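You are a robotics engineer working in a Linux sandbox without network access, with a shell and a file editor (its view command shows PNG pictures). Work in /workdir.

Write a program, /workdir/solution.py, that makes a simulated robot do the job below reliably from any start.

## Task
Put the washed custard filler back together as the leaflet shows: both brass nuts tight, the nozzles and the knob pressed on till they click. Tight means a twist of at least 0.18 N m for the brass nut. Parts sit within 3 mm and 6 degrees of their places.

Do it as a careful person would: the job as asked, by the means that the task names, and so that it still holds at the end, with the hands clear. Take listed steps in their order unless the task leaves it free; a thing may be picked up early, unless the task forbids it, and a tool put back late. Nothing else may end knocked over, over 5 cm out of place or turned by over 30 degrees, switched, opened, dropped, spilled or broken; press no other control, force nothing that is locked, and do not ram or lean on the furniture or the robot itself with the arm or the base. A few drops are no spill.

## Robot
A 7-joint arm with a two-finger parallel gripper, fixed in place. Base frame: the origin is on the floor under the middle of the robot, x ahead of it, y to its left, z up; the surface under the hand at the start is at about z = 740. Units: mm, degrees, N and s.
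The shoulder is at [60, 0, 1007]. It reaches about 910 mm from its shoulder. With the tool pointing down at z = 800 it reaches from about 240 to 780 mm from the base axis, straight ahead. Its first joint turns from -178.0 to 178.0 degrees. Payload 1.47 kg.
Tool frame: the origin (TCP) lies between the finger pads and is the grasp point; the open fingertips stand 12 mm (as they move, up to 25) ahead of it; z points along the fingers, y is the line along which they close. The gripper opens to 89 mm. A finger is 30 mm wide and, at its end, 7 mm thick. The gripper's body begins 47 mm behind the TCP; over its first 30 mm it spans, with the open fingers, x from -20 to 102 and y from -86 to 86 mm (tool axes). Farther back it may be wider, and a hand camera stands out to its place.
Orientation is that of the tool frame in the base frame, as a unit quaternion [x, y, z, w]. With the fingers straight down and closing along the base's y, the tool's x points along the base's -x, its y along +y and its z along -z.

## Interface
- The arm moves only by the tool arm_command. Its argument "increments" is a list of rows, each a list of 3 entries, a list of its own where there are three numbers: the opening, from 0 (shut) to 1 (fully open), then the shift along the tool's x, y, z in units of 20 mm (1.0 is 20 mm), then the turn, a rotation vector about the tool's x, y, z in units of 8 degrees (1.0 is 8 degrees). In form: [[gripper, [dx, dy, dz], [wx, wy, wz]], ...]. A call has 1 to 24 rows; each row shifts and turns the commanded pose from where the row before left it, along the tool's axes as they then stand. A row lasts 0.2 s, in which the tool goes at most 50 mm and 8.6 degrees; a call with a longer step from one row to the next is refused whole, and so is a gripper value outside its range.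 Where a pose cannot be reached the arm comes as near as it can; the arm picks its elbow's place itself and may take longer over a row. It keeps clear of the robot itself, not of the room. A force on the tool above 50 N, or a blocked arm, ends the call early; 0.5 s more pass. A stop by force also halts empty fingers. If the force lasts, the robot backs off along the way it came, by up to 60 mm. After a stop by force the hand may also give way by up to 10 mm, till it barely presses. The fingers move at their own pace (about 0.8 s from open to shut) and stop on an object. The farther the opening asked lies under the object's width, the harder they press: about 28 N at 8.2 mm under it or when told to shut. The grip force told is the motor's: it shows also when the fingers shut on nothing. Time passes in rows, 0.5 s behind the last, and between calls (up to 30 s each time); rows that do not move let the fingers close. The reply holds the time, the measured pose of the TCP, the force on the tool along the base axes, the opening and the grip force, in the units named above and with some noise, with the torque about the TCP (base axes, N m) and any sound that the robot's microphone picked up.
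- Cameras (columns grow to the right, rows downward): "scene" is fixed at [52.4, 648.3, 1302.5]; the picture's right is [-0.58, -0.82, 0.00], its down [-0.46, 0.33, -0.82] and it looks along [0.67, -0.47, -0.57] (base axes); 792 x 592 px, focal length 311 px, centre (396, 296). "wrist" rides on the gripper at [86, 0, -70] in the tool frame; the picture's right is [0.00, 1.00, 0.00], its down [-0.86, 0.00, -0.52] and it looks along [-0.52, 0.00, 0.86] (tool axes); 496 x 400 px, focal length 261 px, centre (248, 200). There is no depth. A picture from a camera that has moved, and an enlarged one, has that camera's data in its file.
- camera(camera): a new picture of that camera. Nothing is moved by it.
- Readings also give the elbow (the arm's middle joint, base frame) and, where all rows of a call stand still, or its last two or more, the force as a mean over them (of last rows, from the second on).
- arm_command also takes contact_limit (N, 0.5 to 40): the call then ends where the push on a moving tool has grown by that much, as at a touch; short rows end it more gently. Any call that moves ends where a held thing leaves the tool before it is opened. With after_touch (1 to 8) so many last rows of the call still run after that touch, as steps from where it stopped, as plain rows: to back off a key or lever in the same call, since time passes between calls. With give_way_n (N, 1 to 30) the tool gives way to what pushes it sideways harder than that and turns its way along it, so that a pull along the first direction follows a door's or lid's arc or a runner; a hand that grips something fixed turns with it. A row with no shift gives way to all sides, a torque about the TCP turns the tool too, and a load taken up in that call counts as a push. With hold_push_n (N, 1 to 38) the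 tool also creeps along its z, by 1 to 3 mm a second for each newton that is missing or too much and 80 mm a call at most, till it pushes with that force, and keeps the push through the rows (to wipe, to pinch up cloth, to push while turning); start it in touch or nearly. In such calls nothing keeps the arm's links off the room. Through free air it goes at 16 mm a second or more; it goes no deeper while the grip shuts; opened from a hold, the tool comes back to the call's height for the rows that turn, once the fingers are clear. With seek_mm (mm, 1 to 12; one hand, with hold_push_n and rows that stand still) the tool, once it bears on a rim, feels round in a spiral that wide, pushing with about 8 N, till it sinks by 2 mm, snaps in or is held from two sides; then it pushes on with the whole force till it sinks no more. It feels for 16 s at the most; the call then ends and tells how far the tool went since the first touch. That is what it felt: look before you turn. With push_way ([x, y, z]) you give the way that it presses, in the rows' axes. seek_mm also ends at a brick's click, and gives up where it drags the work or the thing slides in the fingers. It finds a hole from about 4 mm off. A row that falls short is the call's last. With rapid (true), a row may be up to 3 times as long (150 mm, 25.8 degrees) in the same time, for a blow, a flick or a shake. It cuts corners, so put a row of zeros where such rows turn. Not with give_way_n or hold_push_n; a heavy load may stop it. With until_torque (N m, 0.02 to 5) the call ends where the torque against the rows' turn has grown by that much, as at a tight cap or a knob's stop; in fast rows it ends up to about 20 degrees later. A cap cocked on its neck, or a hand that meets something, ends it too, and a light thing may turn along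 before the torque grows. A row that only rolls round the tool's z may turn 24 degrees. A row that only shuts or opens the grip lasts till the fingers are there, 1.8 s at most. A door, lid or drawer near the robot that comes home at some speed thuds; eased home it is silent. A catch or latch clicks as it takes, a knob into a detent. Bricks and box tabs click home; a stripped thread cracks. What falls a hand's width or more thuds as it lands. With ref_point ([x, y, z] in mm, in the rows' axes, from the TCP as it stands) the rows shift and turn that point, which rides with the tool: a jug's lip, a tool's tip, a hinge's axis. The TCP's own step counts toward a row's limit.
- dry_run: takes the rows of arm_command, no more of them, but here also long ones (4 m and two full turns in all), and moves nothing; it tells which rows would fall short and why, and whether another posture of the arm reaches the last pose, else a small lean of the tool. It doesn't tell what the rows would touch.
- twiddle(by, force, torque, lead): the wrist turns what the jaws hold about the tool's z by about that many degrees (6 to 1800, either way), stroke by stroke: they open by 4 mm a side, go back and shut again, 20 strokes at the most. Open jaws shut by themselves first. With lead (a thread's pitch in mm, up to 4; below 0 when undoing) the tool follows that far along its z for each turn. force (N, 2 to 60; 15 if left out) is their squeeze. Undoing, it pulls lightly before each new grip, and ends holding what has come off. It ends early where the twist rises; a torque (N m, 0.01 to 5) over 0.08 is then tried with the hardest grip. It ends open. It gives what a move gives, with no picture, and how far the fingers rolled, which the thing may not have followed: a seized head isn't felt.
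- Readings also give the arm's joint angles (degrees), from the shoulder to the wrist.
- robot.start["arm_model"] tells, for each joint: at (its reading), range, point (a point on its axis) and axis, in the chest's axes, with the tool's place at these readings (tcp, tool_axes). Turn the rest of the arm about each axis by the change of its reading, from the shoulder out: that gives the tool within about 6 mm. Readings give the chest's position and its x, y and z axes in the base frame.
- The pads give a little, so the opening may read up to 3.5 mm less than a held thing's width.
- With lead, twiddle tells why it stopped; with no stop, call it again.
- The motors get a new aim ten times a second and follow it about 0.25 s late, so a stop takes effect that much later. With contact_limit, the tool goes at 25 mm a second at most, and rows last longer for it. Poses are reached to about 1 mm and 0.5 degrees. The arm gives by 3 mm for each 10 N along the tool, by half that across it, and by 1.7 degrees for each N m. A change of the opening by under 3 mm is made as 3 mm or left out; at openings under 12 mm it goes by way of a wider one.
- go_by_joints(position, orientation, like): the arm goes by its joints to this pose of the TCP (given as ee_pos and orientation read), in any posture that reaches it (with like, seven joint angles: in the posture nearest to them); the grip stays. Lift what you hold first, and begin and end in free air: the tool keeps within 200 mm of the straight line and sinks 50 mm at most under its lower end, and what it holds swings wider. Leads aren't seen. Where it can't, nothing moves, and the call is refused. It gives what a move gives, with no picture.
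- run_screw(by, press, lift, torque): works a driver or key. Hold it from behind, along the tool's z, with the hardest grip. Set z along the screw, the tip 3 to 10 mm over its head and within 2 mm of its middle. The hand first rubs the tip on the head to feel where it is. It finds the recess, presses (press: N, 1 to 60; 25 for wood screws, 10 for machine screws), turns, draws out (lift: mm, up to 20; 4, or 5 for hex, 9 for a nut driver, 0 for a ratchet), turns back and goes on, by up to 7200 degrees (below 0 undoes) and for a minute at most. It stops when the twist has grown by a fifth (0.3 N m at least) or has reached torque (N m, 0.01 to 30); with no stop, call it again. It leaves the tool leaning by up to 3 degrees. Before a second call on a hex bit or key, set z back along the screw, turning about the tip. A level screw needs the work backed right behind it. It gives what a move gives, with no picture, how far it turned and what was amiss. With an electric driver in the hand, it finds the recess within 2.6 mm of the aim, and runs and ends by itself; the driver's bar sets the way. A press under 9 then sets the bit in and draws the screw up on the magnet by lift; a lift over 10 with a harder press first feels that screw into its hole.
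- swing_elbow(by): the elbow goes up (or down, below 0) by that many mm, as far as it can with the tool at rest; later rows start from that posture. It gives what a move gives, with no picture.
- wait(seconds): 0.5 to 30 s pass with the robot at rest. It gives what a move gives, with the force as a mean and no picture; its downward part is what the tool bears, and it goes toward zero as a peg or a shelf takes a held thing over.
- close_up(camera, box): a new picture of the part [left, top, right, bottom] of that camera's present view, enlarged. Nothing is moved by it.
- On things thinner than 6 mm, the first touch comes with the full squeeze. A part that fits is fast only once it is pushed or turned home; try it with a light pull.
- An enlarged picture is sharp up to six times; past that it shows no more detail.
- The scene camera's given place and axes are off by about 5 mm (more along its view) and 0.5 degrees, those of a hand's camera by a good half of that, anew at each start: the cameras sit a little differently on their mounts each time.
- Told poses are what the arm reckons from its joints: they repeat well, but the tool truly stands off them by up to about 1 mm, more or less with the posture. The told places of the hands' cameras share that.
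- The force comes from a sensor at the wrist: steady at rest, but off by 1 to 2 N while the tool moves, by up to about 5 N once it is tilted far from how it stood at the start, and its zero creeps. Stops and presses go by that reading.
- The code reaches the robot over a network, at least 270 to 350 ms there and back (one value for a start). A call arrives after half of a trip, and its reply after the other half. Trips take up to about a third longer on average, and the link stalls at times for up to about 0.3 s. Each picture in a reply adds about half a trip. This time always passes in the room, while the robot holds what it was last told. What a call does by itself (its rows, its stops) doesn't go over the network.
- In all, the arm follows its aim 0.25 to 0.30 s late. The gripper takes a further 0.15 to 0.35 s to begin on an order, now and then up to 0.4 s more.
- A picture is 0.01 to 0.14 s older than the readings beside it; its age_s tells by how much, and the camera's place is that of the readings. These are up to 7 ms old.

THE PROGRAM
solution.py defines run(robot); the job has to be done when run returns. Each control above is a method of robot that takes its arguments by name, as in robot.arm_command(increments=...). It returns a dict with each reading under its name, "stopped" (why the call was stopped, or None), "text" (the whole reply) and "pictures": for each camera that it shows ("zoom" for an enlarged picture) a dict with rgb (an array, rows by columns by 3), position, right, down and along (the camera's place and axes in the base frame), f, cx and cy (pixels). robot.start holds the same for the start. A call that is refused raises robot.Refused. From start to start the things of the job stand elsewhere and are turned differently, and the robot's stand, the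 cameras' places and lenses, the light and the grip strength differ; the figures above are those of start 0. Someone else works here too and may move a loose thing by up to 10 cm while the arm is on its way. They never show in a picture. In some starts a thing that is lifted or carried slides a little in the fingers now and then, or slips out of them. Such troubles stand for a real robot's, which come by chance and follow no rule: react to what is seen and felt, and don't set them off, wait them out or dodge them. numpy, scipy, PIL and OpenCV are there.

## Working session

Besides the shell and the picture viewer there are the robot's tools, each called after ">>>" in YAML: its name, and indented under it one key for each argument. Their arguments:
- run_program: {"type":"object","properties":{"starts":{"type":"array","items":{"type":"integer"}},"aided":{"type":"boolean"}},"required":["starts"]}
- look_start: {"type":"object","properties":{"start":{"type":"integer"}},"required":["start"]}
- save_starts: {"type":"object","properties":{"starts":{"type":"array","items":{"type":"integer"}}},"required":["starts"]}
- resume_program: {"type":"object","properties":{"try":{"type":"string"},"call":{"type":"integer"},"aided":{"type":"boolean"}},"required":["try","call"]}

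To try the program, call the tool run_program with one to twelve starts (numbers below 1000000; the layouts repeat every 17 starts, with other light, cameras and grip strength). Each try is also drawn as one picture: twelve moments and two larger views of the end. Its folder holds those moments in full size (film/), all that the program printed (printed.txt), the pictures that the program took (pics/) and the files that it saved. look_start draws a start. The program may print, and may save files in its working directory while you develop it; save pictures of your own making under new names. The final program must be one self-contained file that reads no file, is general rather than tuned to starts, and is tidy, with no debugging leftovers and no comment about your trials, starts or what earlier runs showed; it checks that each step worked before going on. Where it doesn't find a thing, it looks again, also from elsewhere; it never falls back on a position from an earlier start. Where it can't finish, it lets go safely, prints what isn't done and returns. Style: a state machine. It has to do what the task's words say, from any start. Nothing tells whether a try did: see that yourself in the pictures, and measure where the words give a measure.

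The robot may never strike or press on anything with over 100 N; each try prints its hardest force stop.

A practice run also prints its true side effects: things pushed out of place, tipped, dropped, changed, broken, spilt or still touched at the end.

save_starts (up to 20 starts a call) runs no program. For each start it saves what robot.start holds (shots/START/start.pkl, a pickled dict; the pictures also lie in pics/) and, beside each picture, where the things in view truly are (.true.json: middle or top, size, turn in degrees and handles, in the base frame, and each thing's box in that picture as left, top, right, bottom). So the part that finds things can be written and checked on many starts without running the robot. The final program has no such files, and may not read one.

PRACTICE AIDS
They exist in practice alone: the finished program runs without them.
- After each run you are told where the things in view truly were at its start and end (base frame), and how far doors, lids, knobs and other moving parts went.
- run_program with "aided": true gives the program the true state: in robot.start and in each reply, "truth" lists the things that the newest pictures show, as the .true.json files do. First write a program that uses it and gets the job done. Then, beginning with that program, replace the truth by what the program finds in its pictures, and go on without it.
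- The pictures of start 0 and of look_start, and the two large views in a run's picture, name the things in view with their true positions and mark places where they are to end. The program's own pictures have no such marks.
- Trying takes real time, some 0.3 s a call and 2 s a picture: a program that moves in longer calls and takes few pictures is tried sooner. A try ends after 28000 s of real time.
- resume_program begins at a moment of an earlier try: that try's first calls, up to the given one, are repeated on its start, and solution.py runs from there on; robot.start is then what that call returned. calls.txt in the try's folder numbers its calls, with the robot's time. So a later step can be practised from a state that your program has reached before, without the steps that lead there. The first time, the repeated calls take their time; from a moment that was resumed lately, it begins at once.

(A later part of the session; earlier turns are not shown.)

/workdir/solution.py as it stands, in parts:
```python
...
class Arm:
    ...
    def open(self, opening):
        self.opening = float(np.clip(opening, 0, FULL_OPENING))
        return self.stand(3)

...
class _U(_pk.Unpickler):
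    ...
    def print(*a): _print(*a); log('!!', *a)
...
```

```bash
cd /workdir && cp dev/solution_031.py solution.py && head -c 500 runs/033_start150/truth.jsonl; echo; cat > dev/tr.py <<'E'
import json,sys,numpy as np
seen=[]
for l in open(f'/workdir/runs/{sys.argv[1]}/truth.jsonl'):
    n,st,T=json.loads(l)
    if isinstance(T,dict): T=[t for v in T.values() for t in v] if 'things' not in T else T['things']
    for t in T:
        if sys.argv[2] in t['name']:
            p=np.array(t.get('middle',t.get('top')),float)
            if not any(np.linalg.norm(p-q)<1.2 for q in seen[-int(sys.argv[3]):]): seen.append(p); print(n,st,p.round(0),t.get('turn'),t.get('size'))
E
python3 dev/tr.py 033_start150 tray 1; grep -n "INJECTED" -B1 runs/033_start150/log.txt | cut -c1-110 | grep -v '^--'
```

```text
[1, "sweep", [{"name": "custard filler base", "centre": [489.0, 54.0, 809.0], "size": [170.0, 200.0, 138.0], "yaw": -93.0, "tilt": 0, "foot_top_z": [740.0, 878.0]}, {"name": "wear plate", "centre": [401.0, 455.0, 756.0], "size": [146.0, 58.0, 6.0], "yaw": -85.0, "tilt": 0, "foot_top_z": [753.0, 759.0]}, {"name": "pump gasket", "centre": [491.0, 462.0, 755.0], "size": [146.0, 58.0, 4.0], "yaw": -85.0, "tilt": 0, "foot_top_z": [753.0, 757.0]}, {"name": "pump cover", "centre": [560.0, 541.0, 761.0]
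1 sweep nan None [110.0, 56.0, 20.0]
2 sweep nan None [110.0, 56.0, 20.0]
3 sweep nan None [110.0, 56.0, 20.0]
4 sweep nan None [110.0, 56.0, 20.0]
5 sweep nan None [110.0, 56.0, 20.0]
6 sweep nan None [110.0, 56.0, 20.0]
7 sweep nan None [110.0, 56.0, 20.0]
8 sweep nan None [110.0, 56.0, 20.0]
9 sweep nan None [110.0, 56.0, 20.0]
10 sweep nan None [110.0, 56.0, 20.0]
11 sweep nan None [110.0, 56.0, 20.0]
12 sweep nan None [110.0, 56.0, 20.0]
13 sweep nan None [110.0, 56.0, 20.0]
14 sweep nan None [110.0, 56.0, 20.0]
15 sweep nan None [110.0, 56.0, 20.0]
16 sweep nan None [110.0, 56.0, 20.0]
17 sweep nan None [110.0, 56.0, 20.0]
18 sweep nan None [110.0, 56.0, 20.0]
19 sweep nan None [110.0, 56.0, 20.0]
20 sweep nan None [110.0, 56.0, 20.0]
21 sweep nan None [110.0, 56.0, 20.0]
22 sweep nan None [110.0, 56.0, 20.0]
23 sweep nan None [110.0, 56.0, 20.0]
24 sweep nan None [110.0, 56.0, 20.0]
25 sweep nan None [110.0, 56.0, 20.0]
26 sweep nan None [110.0, 56.0, 20.0]
27 sweep nan None [110.0, 56.0, 20.0]
28 sweep nan None [110.0, 56.0, 20.0]
29 sweep nan None [110.0, 56.0, 20.0]
30 sweep nan None [110.0, 56.0, 20.0]
31 sweep nan None [110.0, 56.0, 20.0]
32 sweep nan None [110.0, 56.0, 20.0]
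33 sweep nan None [110.0, 56.0, 20.0]
34 sweep nan None [110.0, 56.0, 20.0]
35 sweep nan None [110.0, 56.0, 20.0]
36 sweep nan None [110.0, 56.0, 20.0]
37 sweep nan None [110.0, 56.0, 20.0]
38 calibrate nan None [110.0, 56.0, 20.0]
39 calibrate nan None [110.0, 56.0, 20.0]
40 calibrate nan None [110.0, 56.0, 20.0]
41 calibrate nan None [110.0, 56.0, 20.0]
42 calibrate nan None [110.0, 56.0, 20.0]
43 calibrate nan None [110.0, 56.0, 20.0]
44 calibrate nan None [110.0, 56.0, 20.0]
45 calibrate nan None [110.0, 56.0, 20.0]
46 calibrate nan None [110.0, 56.0, 20.0]
47 calibrate nan None [110.0, 56.0, 20.0]
48 calibrate nan None [110.0, 56.0, 20.0]
49 calibrate nan None [110.0, 56.0, 20.0]
50 approach nan None [110.0, 56.0, 20.0]
51 approach nan None [110.0, 56.0, 20.0]
52 approach nan None [110.0, 56.0, 20.0]
53 approach nan None [110.0, 56.0, 20.0]
54 approach nan None [110.0, 56.0, 20.0]
55 pick nan None [110.0, 56.0, 20.0]
56 pick nan None [110.0, 56.0, 20.0]
57 pick nan None [110.0, 56.0, 20.0]
58 lift nan None [110.0, 56.0, 20.0]
59 lift nan None [110.0, 56.0, 20.0]
60 carry nan None [110.0, 56.0, 20.0]
61 carry nan None [110.0, 56.0, 20.0]
62 align nan None [110.0, 56.0, 20.0]
63 align nan None [110.0, 56.0, 20.0]
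64 align nan None [110.0, 56.0, 20.0]
65 insert nan None [110.0, 56.0, 20.0]
66 press_down nan None [110.0, 56.0, 20.0]
67 press_down nan None [110.0, 56.0, 20.0]
68 press_down nan None [110.0, 56.0, 20.0]
69 press_down nan None [110.0, 56.0, 20.0]
70 press_down nan None [110.0, 56.0, 20.0]
71 press_down nan None [110.0, 56.0, 20.0]
72 press_down nan None [110.0, 56.0, 20.0]
73 release nan None [110.0, 56.0, 20.0]
74 release nan None [110.0, 56.0, 20.0]
75 verify nan None [110.0, 56.0, 20.0]
76 approach nan None [110.0, 56.0, 20.0]
77 approach nan None [110.0, 56.0, 20.0]
78 approach nan None [110.0, 56.0, 20.0]
79 approach nan None [110.0, 56.0, 20.0]
80 pick nan None [110.0, 56.0, 20.0]
81 pick nan None [110.0, 56.0, 20.0]
82 pick nan None [110.0, 56.0, 20.0]
83 lift nan None [110.0, 56.0, 20.0]
84 lift nan None [110.0, 56.0, 20.0]
85 carry nan None [110.0, 56.0, 20.0]
86 carry nan None [110.0, 56.0, 20.0]
87 align nan None [110.0, 56.0, 20.0]
88 align nan None [110.0, 56.0, 20.0]
89 align nan None [110.0, 56.0, 20.0]
90 insert nan None [110.0, 56.0, 20.0]
91 insert nan None [110.0, 56.0, 20.0]
92 insert nan None [110.0, 56.0, 20.0]
93 recover nan None [110.0, 56.0, 20.0]
94 recover nan None [110.0, 56.0, 20.0]
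95 recover nan None [110.0, 56.0, 20.0]
96 search nan None [110.0, 56.0, 20.0]
97 search nan None [110.0, 56.0, 20.0]
98 search nan None [110.0, 56.0, 20.0]
99 search nan None [110.0, 56.0, 20.0]
100 search nan None [110.0, 56.0, 20.0]
101 search nan None [110.0, 56.0, 20.0]
102 approach nan None [110.0, 56.0, 20.0]
103 approach nan None [110.0, 56.0, 20.0]
104 approach nan None [110.0, 56.0, 20.0]
105 approach nan None [110.0, 56.0, 20.0]
106 pick nan None [110.0, 56.0, 20.0]
107 pick nan None [110.0, 56.0, 20.0]
108 pick nan None [110.0, 56.0, 20.0]
109 recover nan None [110.0, 56.0, 20.0]
110 recover nan None [110.0, 56.0, 20.0]
111 recover nan None [110.0, 56.0, 20.0]
112 search nan None [110.0, 56.0, 20.0]
113 search nan None [110.0, 56.0, 20.0]
114 search nan None [110.0, 56.0, 20.0]
115 search nan None [110.0, 56.0, 20.0]
116 search nan None [110.0, 56.0, 20.0]
117 search nan None [110.0, 56.0, 20.0]
118 approach nan None [110.0, 56.0, 20.0]
119 approach nan None [110.0, 56.0, 20.0]
120 approach nan None [110.0, 56.0, 20.0]
121 approach nan None [110.0, 56.0, 20.0]
122 pick nan None [110.0, 56.0, 20.0]
123 approach nan None [110.0, 56.0, 20.0]
124 approach nan None [110.0, 56.0, 20.0]
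125 approach nan None [110.0, 56.0, 20.0]
126 approach nan None [110.0, 56.0, 20.0]
127 pick nan None [110.0, 56.0, 20.0]
128 pick nan None [110.0, 56.0, 20.0]
129 pick nan None [110.0, 56.0, 20.0]
130 lift nan None [110.0, 56.0, 20.0]
131 lift nan None [110.0, 56.0, 20.0]
132 lift nan None [110.0, 56.0, 20.0]
133 carry nan None [110.0, 56.0, 20.0]
134 carry nan None [110.0, 56.0, 20.0]
135 align nan None [110.0, 56.0, 20.0]
136 align nan None [110.0, 56.0, 20.0]
137 align nan None [110.0, 56.0, 20.0]
138 insert nan None [110.0, 56.0, 20.0]
139 insert nan None [110.0, 56.0, 20.0]
140 insert nan None [110.0, 56.0, 20.0]
141 insert nan None [110.0, 56.0, 20.0]
142 rub_in nan None [110.0, 56.0, 20.0]
143 rub_in nan None [110.0, 56.0, 20.0]
144 rub_in nan None [110.0, 56.0, 20.0]
145 rub_in nan None [110.0, 56.0, 20.0]
146 release nan None [110.0, 56.0, 20.0]
147 release nan None [110.0, 56.0, 20.0]
148 verify nan None [110.0, 56.0, 20.0]
149 approach nan None [110.0, 56.0, 20.0]
150 approach nan None [110.0, 56.0, 20.0]
151 approach nan None [110.0, 56.0, 20.0]
152 approach nan None [110.0, 56.0, 20.0]
153 pick nan None [110.0, 56.0, 20.0]
154 pick nan None [110.0, 56.0, 20.0]
155 pick nan None [110.0, 56.0, 20.0]
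156 lift nan None [110.0, 56.0, 20.0]
157 lift nan None [110.0, 56.0, 20.0]
158 carry nan None [110.0, 56.0, 20.0]
159 carry nan None [110.0, 56.0, 20.0]
160 align nan None [110.0, 56.0, 20.0]
161 align nan None [110.0, 56.0, 20.0]
162 align nan None [110.0, 56.0, 20.0]
163 insert nan None [110.0, 56.0, 20.0]
164 insert nan None [110.0, 56.0, 20.0]
165 insert nan None [110.0, 56.0, 20.0]
166 recover nan None [110.0, 56.0, 20.0]
167 recover nan None [110.0, 56.0, 20.0]
168 recover nan None [110.0, 56.0, 20.0]
169 search nan None [110.0, 56.0, 20.0]
170 search nan None [110.0, 56.0, 20.0]
171 search nan None [110.0, 56.0, 20.0]
172 search nan None [110.0, 56.0, 20.0]
173 search nan None [110.0, 56.0, 20.0]
174 search nan None [110.0, 56.0, 20.0]
175 approach nan None [110.0, 56.0, 20.0]
176 approach nan None [110.0, 56.0, 20.0]
177 approach nan None [110.0, 56.0, 20.0]
178 approach nan None [110.0, 56.0, 20.0]
179 pick nan None [110.0, 56.0, 20.0]
180 pick nan None [110.0, 56.0, 20.0]
181 pick nan None [110.0, 56.0, 20.0]
182 align nan None [110.0, 56.0, 20.0]
183 align nan None [110.0, 56.0, 20.0]
184 align nan None [110.0, 56.0, 20.0]
185 release nan None [110.0, 56.0, 20.0]
186 release nan None [110.0, 56.0, 20.0]
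187 verify nan None [110.0, 56.0, 20.0]
188 approach nan None [110.0, 56.0, 20.0]
189 approach nan None [110.0, 56.0, 20.0]
190 approach nan None [110.0, 56.0, 20.0]
191 approach nan None [110.0, 56.0, 20.0]
192 pick nan None [110.0, 56.0, 20.0]
193 recover nan None [110.0, 56.0, 20.0]
194 recover nan None [110.0, 56.0, 20.0]
195 recover nan None [110.0, 56.0, 20.0]
196 search nan None [110.0, 56.0, 20.0]
197 search nan None [110.0, 56.0, 20.0]
198 search nan None [110.0, 56.0, 20.0]
199 search nan None [110.0, 56.0, 20.0]
200 search nan None [110.0, 56.0, 20.0]
201 search nan None [110.0, 56.0, 20.0]
202 search nan None [110.0, 56.0, 20.0]
203 search nan None [110.0, 56.0, 20.0]
204 approach nan None [110.0, 56.0, 20.0]
205 approach nan None [110.0, 56.0, 20.0]
206 approach nan None [110.0, 56.0, 20.0]
207 approach nan None [110.0, 56.0, 20.0]
208 pick nan None [110.0, 56.0, 20.0]
209 pick nan None [110.0, 56.0, 20.0]
210 pick nan None [110.0, 56.0, 20.0]
211 lift nan None [110.0, 56.0, 20.0]
212 lift nan None [110.0, 56.0, 20.0]
213 carry nan None [110.0, 56.0, 20.0]
214 carry nan None [110.0, 56.0, 20.0]
215 carry nan None [110.0, 56.0, 20.0]
216 carry nan None [110.0, 56.0, 20.0]
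217 carry nan None [110.0, 56.0, 20.0]
218 recover nan None [110.0, 56.0, 20.0]
219 recover nan None [110.0, 56.0, 20.0]
220 recover nan None [110.0, 56.0, 20.0]
221 search nan None [110.0, 56.0, 20.0]
222 search nan None [110.0, 56.0, 20.0]
223 search nan None [110.0, 56.0, 20.0]
224 search nan None [110.0, 56.0, 20.0]
225 search nan None [110.0, 56.0, 20.0]
226 search nan None [110.0, 56.0, 20.0]
227 search nan None [110.0, 56.0, 20.0]
228 search nan None [110.0, 56.0, 20.0]
229 approach nan None [110.0, 56.0, 20.0]
230 approach nan None [110.0, 56.0, 20.0]
231 approach nan None [110.0, 56.0, 20.0]
232 approach nan None [110.0, 56.0, 20.0]
233 pick nan None [110.0, 56.0, 20.0]
234 pick nan None [110.0, 56.0, 20.0]
235 pick nan None [110.0, 56.0, 20.0]
236 align nan None [110.0, 56.0, 20.0]
237 align nan None [110.0, 56.0, 20.0]
238 align nan None [110.0, 56.0, 20.0]
239 release nan None [110.0, 56.0, 20.0]
240 release nan None [110.0, 56.0, 20.0]
241 verify nan None [110.0, 56.0, 20.0]
242 approach nan None [110.0, 56.0, 20.0]
243 approach nan None [110.0, 56.0, 20.0]
244 approach nan None [110.0, 56.0, 20.0]
245 approach nan None [110.0, 56.0, 20.0]
246 approach nan None [110.0, 56.0, 20.0]
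247 approach nan None [110.0, 56.0, 20.0]
248 pick nan None [110.0, 56.0, 20.0]
249 pick nan None [110.0, 56.0, 20.0]
250 pick nan None [110.0, 56.0, 20.0]
251 lift nan None [110.0, 56.0, 20.0]
252 lift nan None [110.0, 56.0, 20.0]
253 carry nan None [110.0, 56.0, 20.0]
254 carry nan None [110.0, 56.0, 20.0]
255 carry nan None [110.0, 56.0, 20.0]
256 align nan None [110.0, 56.0, 20.0]
257 align nan None [110.0, 56.0, 20.0]
258 align nan None [110.0, 56.0, 20.0]
259 insert nan None [110.0, 56.0, 20.0]
260 insert nan None [110.0, 56.0, 20.0]
261 insert nan None [110.0, 56.0, 20.0]
262 release nan None [110.0, 56.0, 20.0]
263 release nan None [110.0, 56.0, 20.0]
264 verify nan None [110.0, 56.0, 20.0]
265 approach nan None [110.0, 56.0, 20.0]
266 approach nan None [110.0, 56.0, 20.0]
267 approach nan None [110.0, 56.0, 20.0]
268 approach nan None [110.0, 56.0, 20.0]
269 pick nan None [110.0, 56.0, 20.0]
270 pick nan None [110.0, 56.0, 20.0]
271 pick nan None [110.0, 56.0, 20.0]
272 lift nan None [110.0, 56.0, 20.0]
273 lift nan None [110.0, 56.0, 20.0]
274 carry nan None [110.0, 56.0, 20.0]
275 carry nan None [110.0, 56.0, 20.0]
276 align nan None [110.0, 56.0, 20.0]
277 align nan None [110.0, 56.0, 20.0]
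278 align nan None [110.0, 56.0, 20.0]
279 insert nan None [110.0, 56.0, 20.0]
280 insert nan None [110.0, 56.0, 20.0]
281 insert nan None [110.0, 56.0, 20.0]
282 release nan None [110.0, 56.0, 20.0]
283 release nan None [110.0, 56.0, 20.0]
284 verify nan None [110.0, 56.0, 20.0]
285 approach nan None [110.0, 56.0, 20.0]
286 approach nan None [110.0, 56.0, 20.0]
287 approach nan None [110.0, 56.0, 20.0]
288 approach nan None [110.0, 56.0, 20.0]
289 approach nan None [110.0, 56.0, 20.0]
290 pick nan None [110.0, 56.0, 20.0]
291 pick nan None [110.0, 56.0, 20.0]
292 pick nan None [110.0, 56.0, 20.0]
293 lift nan None [110.0, 56.0, 20.0]
294 lift nan None [110.0, 56.0, 20.0]
295 carry nan None [110.0, 56.0, 20.0]
296 carry nan None [110.0, 56.0, 20.0]
297 align nan None [110.0, 56.0, 20.0]
298 align nan None [110.0, 56.0, 20.0]
299 align nan None [110.0, 56.0, 20.0]
300 insert nan None [110.0, 56.0, 20.0]
301 insert nan None [110.0, 56.0, 20.0]
302 insert nan None [110.0, 56.0, 20.0]
303 recover nan None [110.0, 56.0, 20.0]
304 recover nan None [110.0, 56.0, 20.0]
305 recover nan None [110.0, 56.0, 20.0]
306 search nan None [110.0, 56.0, 20.0]
307 search nan None [110.0, 56.0, 20.0]
308 search nan None [110.0, 56.0, 20.0]
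309 search nan None [110.0, 56.0, 20.0]
310 search nan None [110.0, 56.0, 20.0]
311 search nan None [110.0, 56.0, 20.0]
312 approach nan None [110.0, 56.0, 20.0]
313 approach nan None [110.0, 56.0, 20.0]
314 approach nan None [110.0, 56.0, 20.0]
315 approach nan None [110.0, 56.0, 20.0]
316 pick nan None [110.0, 56.0, 20.0]
317 approach nan None [110.0, 56.0, 20.0]
318 approach nan None [110.0, 56.0, 20.0]
319 approach nan None [110.0, 56.0, 20.0]
320 approach nan None [110.0, 56.0, 20.0]
321 pick nan None [110.0, 56.0, 20.0]
322 pick nan None [110.0, 56.0, 20.0]
323 pick nan None [110.0, 56.0, 20.0]
324 lift nan None [110.0, 56.0, 20.0]
325 lift nan None [110.0, 56.0, 20.0]
326 set_down nan None [110.0, 56.0, 20.0]
327 set_down nan None [110.0, 56.0, 20.0]
328 set_down nan None [110.0, 56.0, 20.0]
329 set_down nan None [110.0, 56.0, 20.0]
330 set_down nan None [110.0, 56.0, 20.0]
331 search nan None [110.0, 56.0, 20.0]
332 search nan None [110.0, 56.0, 20.0]
333 search nan None [110.0, 56.0, 20.0]
334 search nan None [110.0, 56.0, 20.0]
335 search nan None [110.0, 56.0, 20.0]
336 search nan None [110.0, 56.0, 20.0]
337 search nan None [110.0, 56.0, 20.0]
338 approach nan None [110.0, 56.0, 20.0]
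339 approach nan None [110.0, 56.0, 20.0]
340 approach nan None [110.0, 56.0, 20.0]
341 approach nan None [110.0, 56.0, 20.0]
342 pick nan None [110.0, 56.0, 20.0]
343 pick nan None [110.0, 56.0, 20.0]
344 pick nan None [110.0, 56.0, 20.0]
345 lift nan None [110.0, 56.0, 20.0]
346 lift nan None [110.0, 56.0, 20.0]
347 carry nan None [110.0, 56.0, 20.0]
348 carry nan None [110.0, 56.0, 20.0]
349 align nan None [110.0, 56.0, 20.0]
350 align nan None [110.0, 56.0, 20.0]
351 align nan None [110.0, 56.0, 20.0]
352 insert nan None [110.0, 56.0, 20.0]
353 insert nan None [110.0, 56.0, 20.0]
354 insert nan None [110.0, 56.0, 20.0]
355 release nan None [110.0, 56.0, 20.0]
356 release nan None [110.0, 56.0, 20.0]
357 verify nan None [110.0, 56.0, 20.0]
358 approach nan None [110.0, 56.0, 20.0]
359 approach nan None [110.0, 56.0, 20.0]
360 approach nan None [110.0, 56.0, 20.0]
361 approach nan None [110.0, 56.0, 20.0]
362 pick nan None [110.0, 56.0, 20.0]
363 pick nan None [110.0, 56.0, 20.0]
364 pick nan None [110.0, 56.0, 20.0]
365 lift nan None [110.0, 56.0, 20.0]
366 lift nan None [110.0, 56.0, 20.0]
367 carry nan None [110.0, 56.0, 20.0]
368 carry nan None [110.0, 56.0, 20.0]
369 align nan None [110.0, 56.0, 20.0]
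370 align nan None [110.0, 56.0, 20.0]
371 align nan None [110.0, 56.0, 20.0]
372 insert nan None [110.0, 56.0, 20.0]
373 insert nan None [110.0, 56.0, 20.0]
374 insert nan None [110.0, 56.0, 20.0]
375 recover nan None [110.0, 56.0, 20.0]
376 recover nan None [110.0, 56.0, 20.0]
377 recover nan None [110.0, 56.0, 20.0]
378 search nan None [110.0, 56.0, 20.0]
379 search nan None [110.0, 56.0, 20.0]
380 search nan None [110.0, 56.0, 20.0]
381 search nan None [110.0, 56.0, 20.0]
382 search nan None [110.0, 56.0, 20.0]
383 search nan None [110.0, 56.0, 20.0]
384 approach nan None [110.0, 56.0, 20.0]
385 approach nan None [110.0, 56.0, 20.0]
386 approach nan None [110.0, 56.0, 20.0]
387 approach nan None [110.0, 56.0, 20.0]
388 pick nan None [110.0, 56.0, 20.0]
389 pick nan None [110.0, 56.0, 20.0]
390 pick nan None [110.0, 56.0, 20.0]
391 align nan None [110.0, 56.0, 20.0]
392 align nan None [110.0, 56.0, 20.0]
393 align nan None [110.0, 56.0, 20.0]
394 release nan None [110.0, 56.0, 20.0]
395 release nan None [110.0, 56.0, 20.0]
396 verify nan None [110.0, 56.0, 20.0]
397 approach nan None [110.0, 56.0, 20.0]
398 approach nan None [110.0, 56.0, 20.0]
399 approach nan None [110.0, 56.0, 20.0]
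400 approach nan None [110.0, 56.0, 20.0]
401 pick nan None [110.0, 56.0, 20.0]
402 pick nan None [110.0, 56.0, 20.0]
403 pick nan None [110.0, 56.0, 20.0]
404 lift nan None [110.0, 56.0, 20.0]
405 lift nan None [110.0, 56.0, 20.0]
406 carry nan None [110.0, 56.0, 20.0]
407 carry nan None [110.0, 56.0, 20.0]
408 carry nan None [110.0, 56.0, 20.0]
409 carry nan None [110.0, 56.0, 20.0]
410 recover nan None [110.0, 56.0, 20.0]
411 recover nan None [110.0, 56.0, 20.0]
412 recover nan None [110.0, 56.0, 20.0]
413 search nan None [110.0, 56.0, 20.0]
414 search nan None [110.0, 56.0, 20.0]
415 search nan None [110.0, 56.0, 20.0]
416 search nan None [110.0, 56.0, 20.0]
417 search nan None [110.0, 56.0, 20.0]
418 search nan None [110.0, 56.0, 20.0]
419 search nan None [110.0, 56.0, 20.0]
420 search nan None [110.0, 56.0, 20.0]
421 approach nan None [110.0, 56.0, 20.0]
422 approach nan None [110.0, 56.0, 20.0]
423 approach nan None [110.0, 56.0, 20.0]
424 approach nan None [110.0, 56.0, 20.0]
425 pick nan None [110.0, 56.0, 20.0]
426 pick nan None [110.0, 56.0, 20.0]
427 pick nan None [110.0, 56.0, 20.0]
428 lift nan None [110.0, 56.0, 20.0]
429 lift nan None [110.0, 56.0, 20.0]
430 carry nan None [110.0, 56.0, 20.0]
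431 carry nan None [110.0, 56.0, 20.0]
432 align nan None [110.0, 56.0, 20.0]
433 align nan None [110.0, 56.0, 20.0]
434 align nan None [110.0, 56.0, 20.0]
435 insert nan None [110.0, 56.0, 20.0]
436 screw nan None [110.0, 56.0, 20.0]
437 screw nan None [110.0, 56.0, 20.0]
438 approach nan None [110.0, 56.0, 20.0]
439 approach nan None [110.0, 56.0, 20.0]
440 approach nan None [110.0, 56.0, 20.0]
441 approach nan None [110.0, 56.0, 20.0]
442 pick nan None [110.0, 56.0, 20.0]
443 pick nan None [110.0, 56.0, 20.0]
444 pick nan None [110.0, 56.0, 20.0]
445 lift nan None [110.0, 56.0, 20.0]
446 lift nan None [110.0, 56.0, 20.0]
447 carry nan None [110.0, 56.0, 20.0]
448 carry nan None [110.0, 56.0, 20.0]
449 carry nan None [110.0, 56.0, 20.0]
450 carry nan None [110.0, 56.0, 20.0]
451 recover nan None [110.0, 56.0, 20.0]
452 recover nan None [110.0, 56.0, 20.0]
453 recover nan None [110.0, 56.0, 20.0]
454 search nan None [110.0, 56.0, 20.0]
455 search nan None [110.0, 56.0, 20.0]
456 search nan None [110.0, 56.0, 20.0]
457 search nan None [110.0, 56.0, 20.0]
458 search nan None [110.0, 56.0, 20.0]
459 search nan None [110.0, 56.0, 20.0]
460 search nan None [110.0, 56.0, 20.0]
461 search nan None [110.0, 56.0, 20.0]
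462 approach nan None [110.0, 56.0, 20.0]
463 approach nan None [110.0, 56.0, 20.0]
464 approach nan None [110.0, 56.0, 20.0]
465 approach nan None [110.0, 56.0, 20.0]
466 pick nan None [110.0, 56.0, 20.0]
467 pick nan None [110.0, 56.0, 20.0]
468 pick nan None [110.0, 56.0, 20.0]
469 lift nan None [110.0, 56.0, 20.0]
470 lift nan None [110.0, 56.0, 20.0]
471 carry nan None [110.0, 56.0, 20.0]
472 carry nan None [110.0, 56.0, 20.0]
473 carry nan None [110.0, 56.0, 20.0]
474 align nan None [110.0, 56.0, 20.0]
475 align nan None [110.0, 56.0, 20.0]
476 align nan None [110.0, 56.0, 20.0]
477 insert nan None [110.0, 56.0, 20.0]
478 screw nan None [110.0, 56.0, 20.0]
479 screw nan None [110.0, 56.0, 20.0]
480 approach nan None [110.0, 56.0, 20.0]
481 approach nan None [110.0, 56.0, 20.0]
482 approach nan None [110.0, 56.0, 20.0]
483 approach nan None [110.0, 56.0, 20.0]
484 approach nan None [110.0, 56.0, 20.0]
485 approach nan None [110.0, 56.0, 20.0]
486 approach nan None [110.0, 56.0, 20.0]
487 pick nan None [110.0, 56.0, 20.0]
488 pick nan None [110.0, 56.0, 20.0]
489 pick nan None [110.0, 56.0, 20.0]
490 lift nan None [110.0, 56.0, 20.0]
491 lift nan None [110.0, 56.0, 20.0]
492 carry nan None [110.0, 56.0, 20.0]
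493 carry nan None [110.0, 56.0, 20.0]
494 align nan None [110.0, 56.0, 20.0]
495 align nan None [110.0, 56.0, 20.0]
496 align nan None [110.0, 56.0, 20.0]
497 align nan None [110.0, 56.0, 20.0]
498 insert nan None [110.0, 56.0, 20.0]
499 press_on nan None [110.0, 56.0, 20.0]
500 press_on nan None [110.0, 56.0, 20.0]
501 release nan None [110.0, 56.0, 20.0]
502 release nan None [110.0, 56.0, 20.0]
503 verify nan None [110.0, 56.0, 20.0]
504 approach nan None [110.0, 56.0, 20.0]
505 approach nan None [110.0, 56.0, 20.0]
506 approach nan None [110.0, 56.0, 20.0]
507 approach nan None [110.0, 56.0, 20.0]
508 pick nan None [110.0, 56.0, 20.0]
509 pick nan None [110.0, 56.0, 20.0]
510 pick nan None [110.0, 56.0, 20.0]
511 lift nan None [110.0, 56.0, 20.0]
512 lift nan None [110.0, 56.0, 20.0]
513 carry nan None [110.0, 56.0, 20.0]
514 carry nan None [110.0, 56.0, 20.0]
515 align nan None [110.0, 56.0, 20.0]
516 align nan None [110.0, 56.0, 20.0]
517 align nan None [110.0, 56.0, 20.0]
518 align nan None [110.0, 56.0, 20.0]
519 insert nan None [110.0, 56.0, 20.0]
520 press_on nan None [110.0, 56.0, 20.0]
521 press_on nan None [110.0, 56.0, 20.0]
522 release nan None [110.0, 56.0, 20.0]
523 release nan None [110.0, 56.0, 20.0]
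524 verify nan None [110.0, 56.0, 20.0]
525 approach nan None [110.0, 56.0, 20.0]
526 approach nan None [110.0, 56.0, 20.0]
527 approach nan None [110.0, 56.0, 20.0]
528 approach nan None [110.0, 56.0, 20.0]
529 pick nan None [110.0, 56.0, 20.0]
530 pick nan None [110.0, 56.0, 20.0]
531 pick nan None [110.0, 56.0, 20.0]
532 lift nan None [110.0, 56.0, 20.0]
533 lift nan None [110.0, 56.0, 20.0]
534 carry nan None [110.0, 56.0, 20.0]
535 carry nan None [110.0, 56.0, 20.0]
536 carry nan None [110.0, 56.0, 20.0]
537 carry nan None [110.0, 56.0, 20.0]
538 recover nan None [110.0, 56.0, 20.0]
539 recover nan None [110.0, 56.0, 20.0]
540 recover nan None [110.0, 56.0, 20.0]
541 search nan None [110.0, 56.0, 20.0]
542 search nan None [110.0, 56.0, 20.0]
543 search nan None [110.0, 56.0, 20.0]
544 search nan None [110.0, 56.0, 20.0]
545 search nan None [110.0, 56.0, 20.0]
546 search nan None [110.0, 56.0, 20.0]
547 approach nan None [110.0, 56.0, 20.0]
548 approach nan None [110.0, 56.0, 20.0]
549 approach nan None [110.0, 56.0, 20.0]
550 approach nan None [110.0, 56.0, 20.0]
551 approach nan None [110.0, 56.0, 20.0]
552 pick nan None [110.0, 56.0, 20.0]
553 pick nan None [110.0, 56.0, 20.0]
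554 pick nan None [110.0, 56.0, 20.0]
555 lift nan None [110.0, 56.0, 20.0]
556 lift nan None [110.0, 56.0, 20.0]
557 carry nan None [110.0, 56.0, 20.0]
558 carry nan None [110.0, 56.0, 20.0]
559 align nan None [110.0, 56.0, 20.0]
560 align nan None [110.0, 56.0, 20.0]
561 align nan None [110.0, 56.0, 20.0]
562 align nan None [110.0, 56.0, 20.0]
563 insert nan None [110.0, 56.0, 20.0]
564 release nan None [110.0, 56.0, 20.0]
565 release nan None [110.0, 56.0, 20.0]
566 verify nan None [110.0, 56.0, 20.0]
567 approach nan None [110.0, 56.0, 20.0]
568 approach nan None [110.0, 56.0, 20.0]
569 approach nan None [110.0, 56.0, 20.0]
570 approach nan None [110.0, 56.0, 20.0]
571 pick nan None [110.0, 56.0, 20.0]
572 pick nan None [110.0, 56.0, 20.0]
573 pick nan None [110.0, 56.0, 20.0]
574 lift nan None [110.0, 56.0, 20.0]
575 lift nan None [110.0, 56.0, 20.0]
576 carry nan None [110.0, 56.0, 20.0]
577 carry nan None [110.0, 56.0, 20.0]
578 align nan None [110.0, 56.0, 20.0]
579 align nan None [110.0, 56.0, 20.0]
580 align nan None [110.0, 56.0, 20.0]
581 align nan None [110.0, 56.0, 20.0]
582 insert nan None [110.0, 56.0, 20.0]
583 insert nan None [110.0, 56.0, 20.0]
584 insert nan None [110.0, 56.0, 20.0]
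585 recover nan None [110.0, 56.0, 20.0]
586 recover nan None [110.0, 56.0, 20.0]
587 recover nan None [110.0, 56.0, 20.0]
588 search nan None [110.0, 56.0, 20.0]
589 search nan None [110.0, 56.0, 20.0]
590 search nan None [110.0, 56.0, 20.0]
591 search nan None [110.0, 56.0, 20.0]
592 search nan None [110.0, 56.0, 20.0]
593 search nan None [110.0, 56.0, 20.0]
594 approach nan None [110.0, 56.0, 20.0]
595 approach nan None [110.0, 56.0, 20.0]
596 approach nan None [110.0, 56.0, 20.0]
597 approach nan None [110.0, 56.0, 20.0]
598 pick nan None [110.0, 56.0, 20.0]
599 pick nan None [110.0, 56.0, 20.0]
600 pick nan None [110.0, 56.0, 20.0]
601 lift nan None [110.0, 56.0, 20.0]
602 lift nan None [110.0, 56.0, 20.0]
603 set_down nan None [110.0, 56.0, 20.0]
604 set_down nan None [110.0, 56.0, 20.0]
605 set_down nan None [110.0, 56.0, 20.0]
606 set_down nan None [110.0, 56.0, 20.0]
607 set_down nan None [110.0, 56.0, 20.0]
608 set_down nan None [110.0, 56.0, 20.0]
609 approach nan None [110.0, 56.0, 20.0]
610 approach nan None [110.0, 56.0, 20.0]
611 approach nan None [110.0, 56.0, 20.0]
612 approach nan None [110.0, 56.0, 20.0]
613 pick nan None [110.0, 56.0, 20.0]
614 pick nan None [110.0, 56.0, 20.0]
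615 pick nan None [110.0, 56.0, 20.0]
616 lift nan None [110.0, 56.0, 20.0]
617 lift nan None [110.0, 56.0, 20.0]
618 carry nan None [110.0, 56.0, 20.0]
619 carry nan None [110.0, 56.0, 20.0]
620 align nan None [110.0, 56.0, 20.0]
621 align nan None [110.0, 56.0, 20.0]
622 align nan None [110.0, 56.0, 20.0]
623 align nan None [110.0, 56.0, 20.0]
624 insert nan None [110.0, 56.0, 20.0]
625 release nan None [110.0, 56.0, 20.0]
626 release nan None [110.0, 56.0, 20.0]
627 verify nan None [110.0, 56.0, 20.0]
628 approach nan None [110.0, 56.0, 20.0]
629 approach nan None [110.0, 56.0, 20.0]
630 approach nan None [110.0, 56.0, 20.0]
631 approach nan None [110.0, 56.0, 20.0]
632 pick nan None [110.0, 56.0, 20.0]
633 pick nan None [110.0, 56.0, 20.0]
634 pick nan None [110.0, 56.0, 20.0]
635 lift nan None [110.0, 56.0, 20.0]
636 lift nan None [110.0, 56.0, 20.0]
637 carry nan None [110.0, 56.0, 20.0]
638 carry nan None [110.0, 56.0, 20.0]
639 carry nan None [110.0, 56.0, 20.0]
640 carry nan None [110.0, 56.0, 20.0]
641 carry nan None [110.0, 56.0, 20.0]
642 recover nan None [110.0, 56.0, 20.0]
643 recover nan None [110.0, 56.0, 20.0]
644 recover nan None [110.0, 56.0, 20.0]
645 search nan None [110.0, 56.0, 20.0]
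646 search nan None [110.0, 56.0, 20.0]
647 search nan None [110.0, 56.0, 20.0]
648 search nan None [110.0, 56.0, 20.0]
649 search nan None [110.0, 56.0, 20.0]
650 search nan None [110.0, 56.0, 20.0]
651 approach nan None [110.0, 56.0, 20.0]
652 approach nan None [110.0, 56.0, 20.0]
653 approach nan None [110.0, 56.0, 20.0]
654 approach nan None [110.0, 56.0, 20.0]
655 pick nan None [110.0, 56.0, 20.0]
656 pick nan None [110.0, 56.0, 20.0]
657 pick nan None [110.0, 56.0, 20.0]
658 lift nan None [110.0, 56.0, 20.0]
659 lift nan None [110.0, 56.0, 20.0]
660 carry nan None [110.0, 56.0, 20.0]
661 carry nan None [110.0, 56.0, 20.0]
662 align nan None [110.0, 56.0, 20.0]
663 align nan None [110.0, 56.0, 20.0]
664 align nan None [110.0, 56.0, 20.0]
665 align nan None [110.0, 56.0, 20.0]
666 insert nan None [110.0, 56.0, 20.0]
667 release nan None [110.0, 56.0, 20.0]
668 release nan None [110.0, 56.0, 20.0]
669 verify nan None [110.0, 56.0, 20.0]
670 finish nan None [110.0, 56.0, 20.0]
118-   #90 t182.4 arm_command[2]  p[395.1, 61.7, 798.6] F[-0.1, -0.3, -0.2] T[0.05, 0.0, 0.0] w2.9 g23.1 J7 48
119:INJECTED seat drop drip tray
329-   #163 t333.6 arm_command[3]  p[492.3, 54.5, 912.8] F[0.1, -0.4, -3.5] T[0.06, 0.01, -0.01] w58.1 g26.2 J
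330:INJECTED seat drop wear plate
646-   #215 t432.1 arm_command[8]  p[494.3, 71.1, 895.0] F[0.0, -0.2, 0.2] T[0.05, 0.01, 0.0] w49.7 g0.1 J7 23
647:INJECTED route drop lobe rotor 15 17 from seat 0
831-   #300 t576.0 arm_command[3]  p[490.6, 52.3, 912.5] F[0.2, 0.2, -0.3] T[-0.02, 0.04, 0.0] w58.1 g26.0 J7 
832:INJECTED seat drop pump gasket
1163-   #372 t732.1 arm_command[1]  p[484.7, 51.5, 919.4] F[0.2, 0.3, -0.3] T[-0.04, 0.1, -0.01] w43.7 g26.6 J
1164:INJECTED seat drop pump cover
1252-   #407 t792.4 arm_command[6]  p[465.0, 180.3, 858.2] F[0.5, 0.2, 0.8] T[-0.02, 0.07, -0.01] w43.7 g0.0 J
1253:INJECTED route drop brass nut 2 11 from seat 147
1345-   #448 t857.8 arm_command[8]  p[543.6, 77.0, 912.3] F[0.4, -0.1, 0.9] T[-0.02, 0.11, -0.01] w43.7 g0.2 J
1346:INJECTED route drop brass nut 4 13 from seat 178
1519-   #535 t1010.2 arm_command[6]  p[570.5, -11.9, 986.8] F[0.5, 0.0, 0.4] T[0.02, 0.09, 0.01] w30.7 g0.0 J7
1520:INJECTED route drop hopper 2 10 from seat 127
1644-   #582 t1101.8 arm_command[3]  p[491.6, 55.7, 1058.2] F[0.4, -0.4, 0.0] T[0.08, 0.08, 0.01] w21.6 g25.3 
1645:INJECTED seat drop follower plate
1838-   #639 t1221.7 arm_command[9]  p[492.5, 53.8, 1039.1] F[0.1, -1.2, 3.0] T[0.0, 0.05, 0.01] w44.9 g0.6 J7
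1839:INJECTED route drop hopper lid 14 17 from seat 37
```

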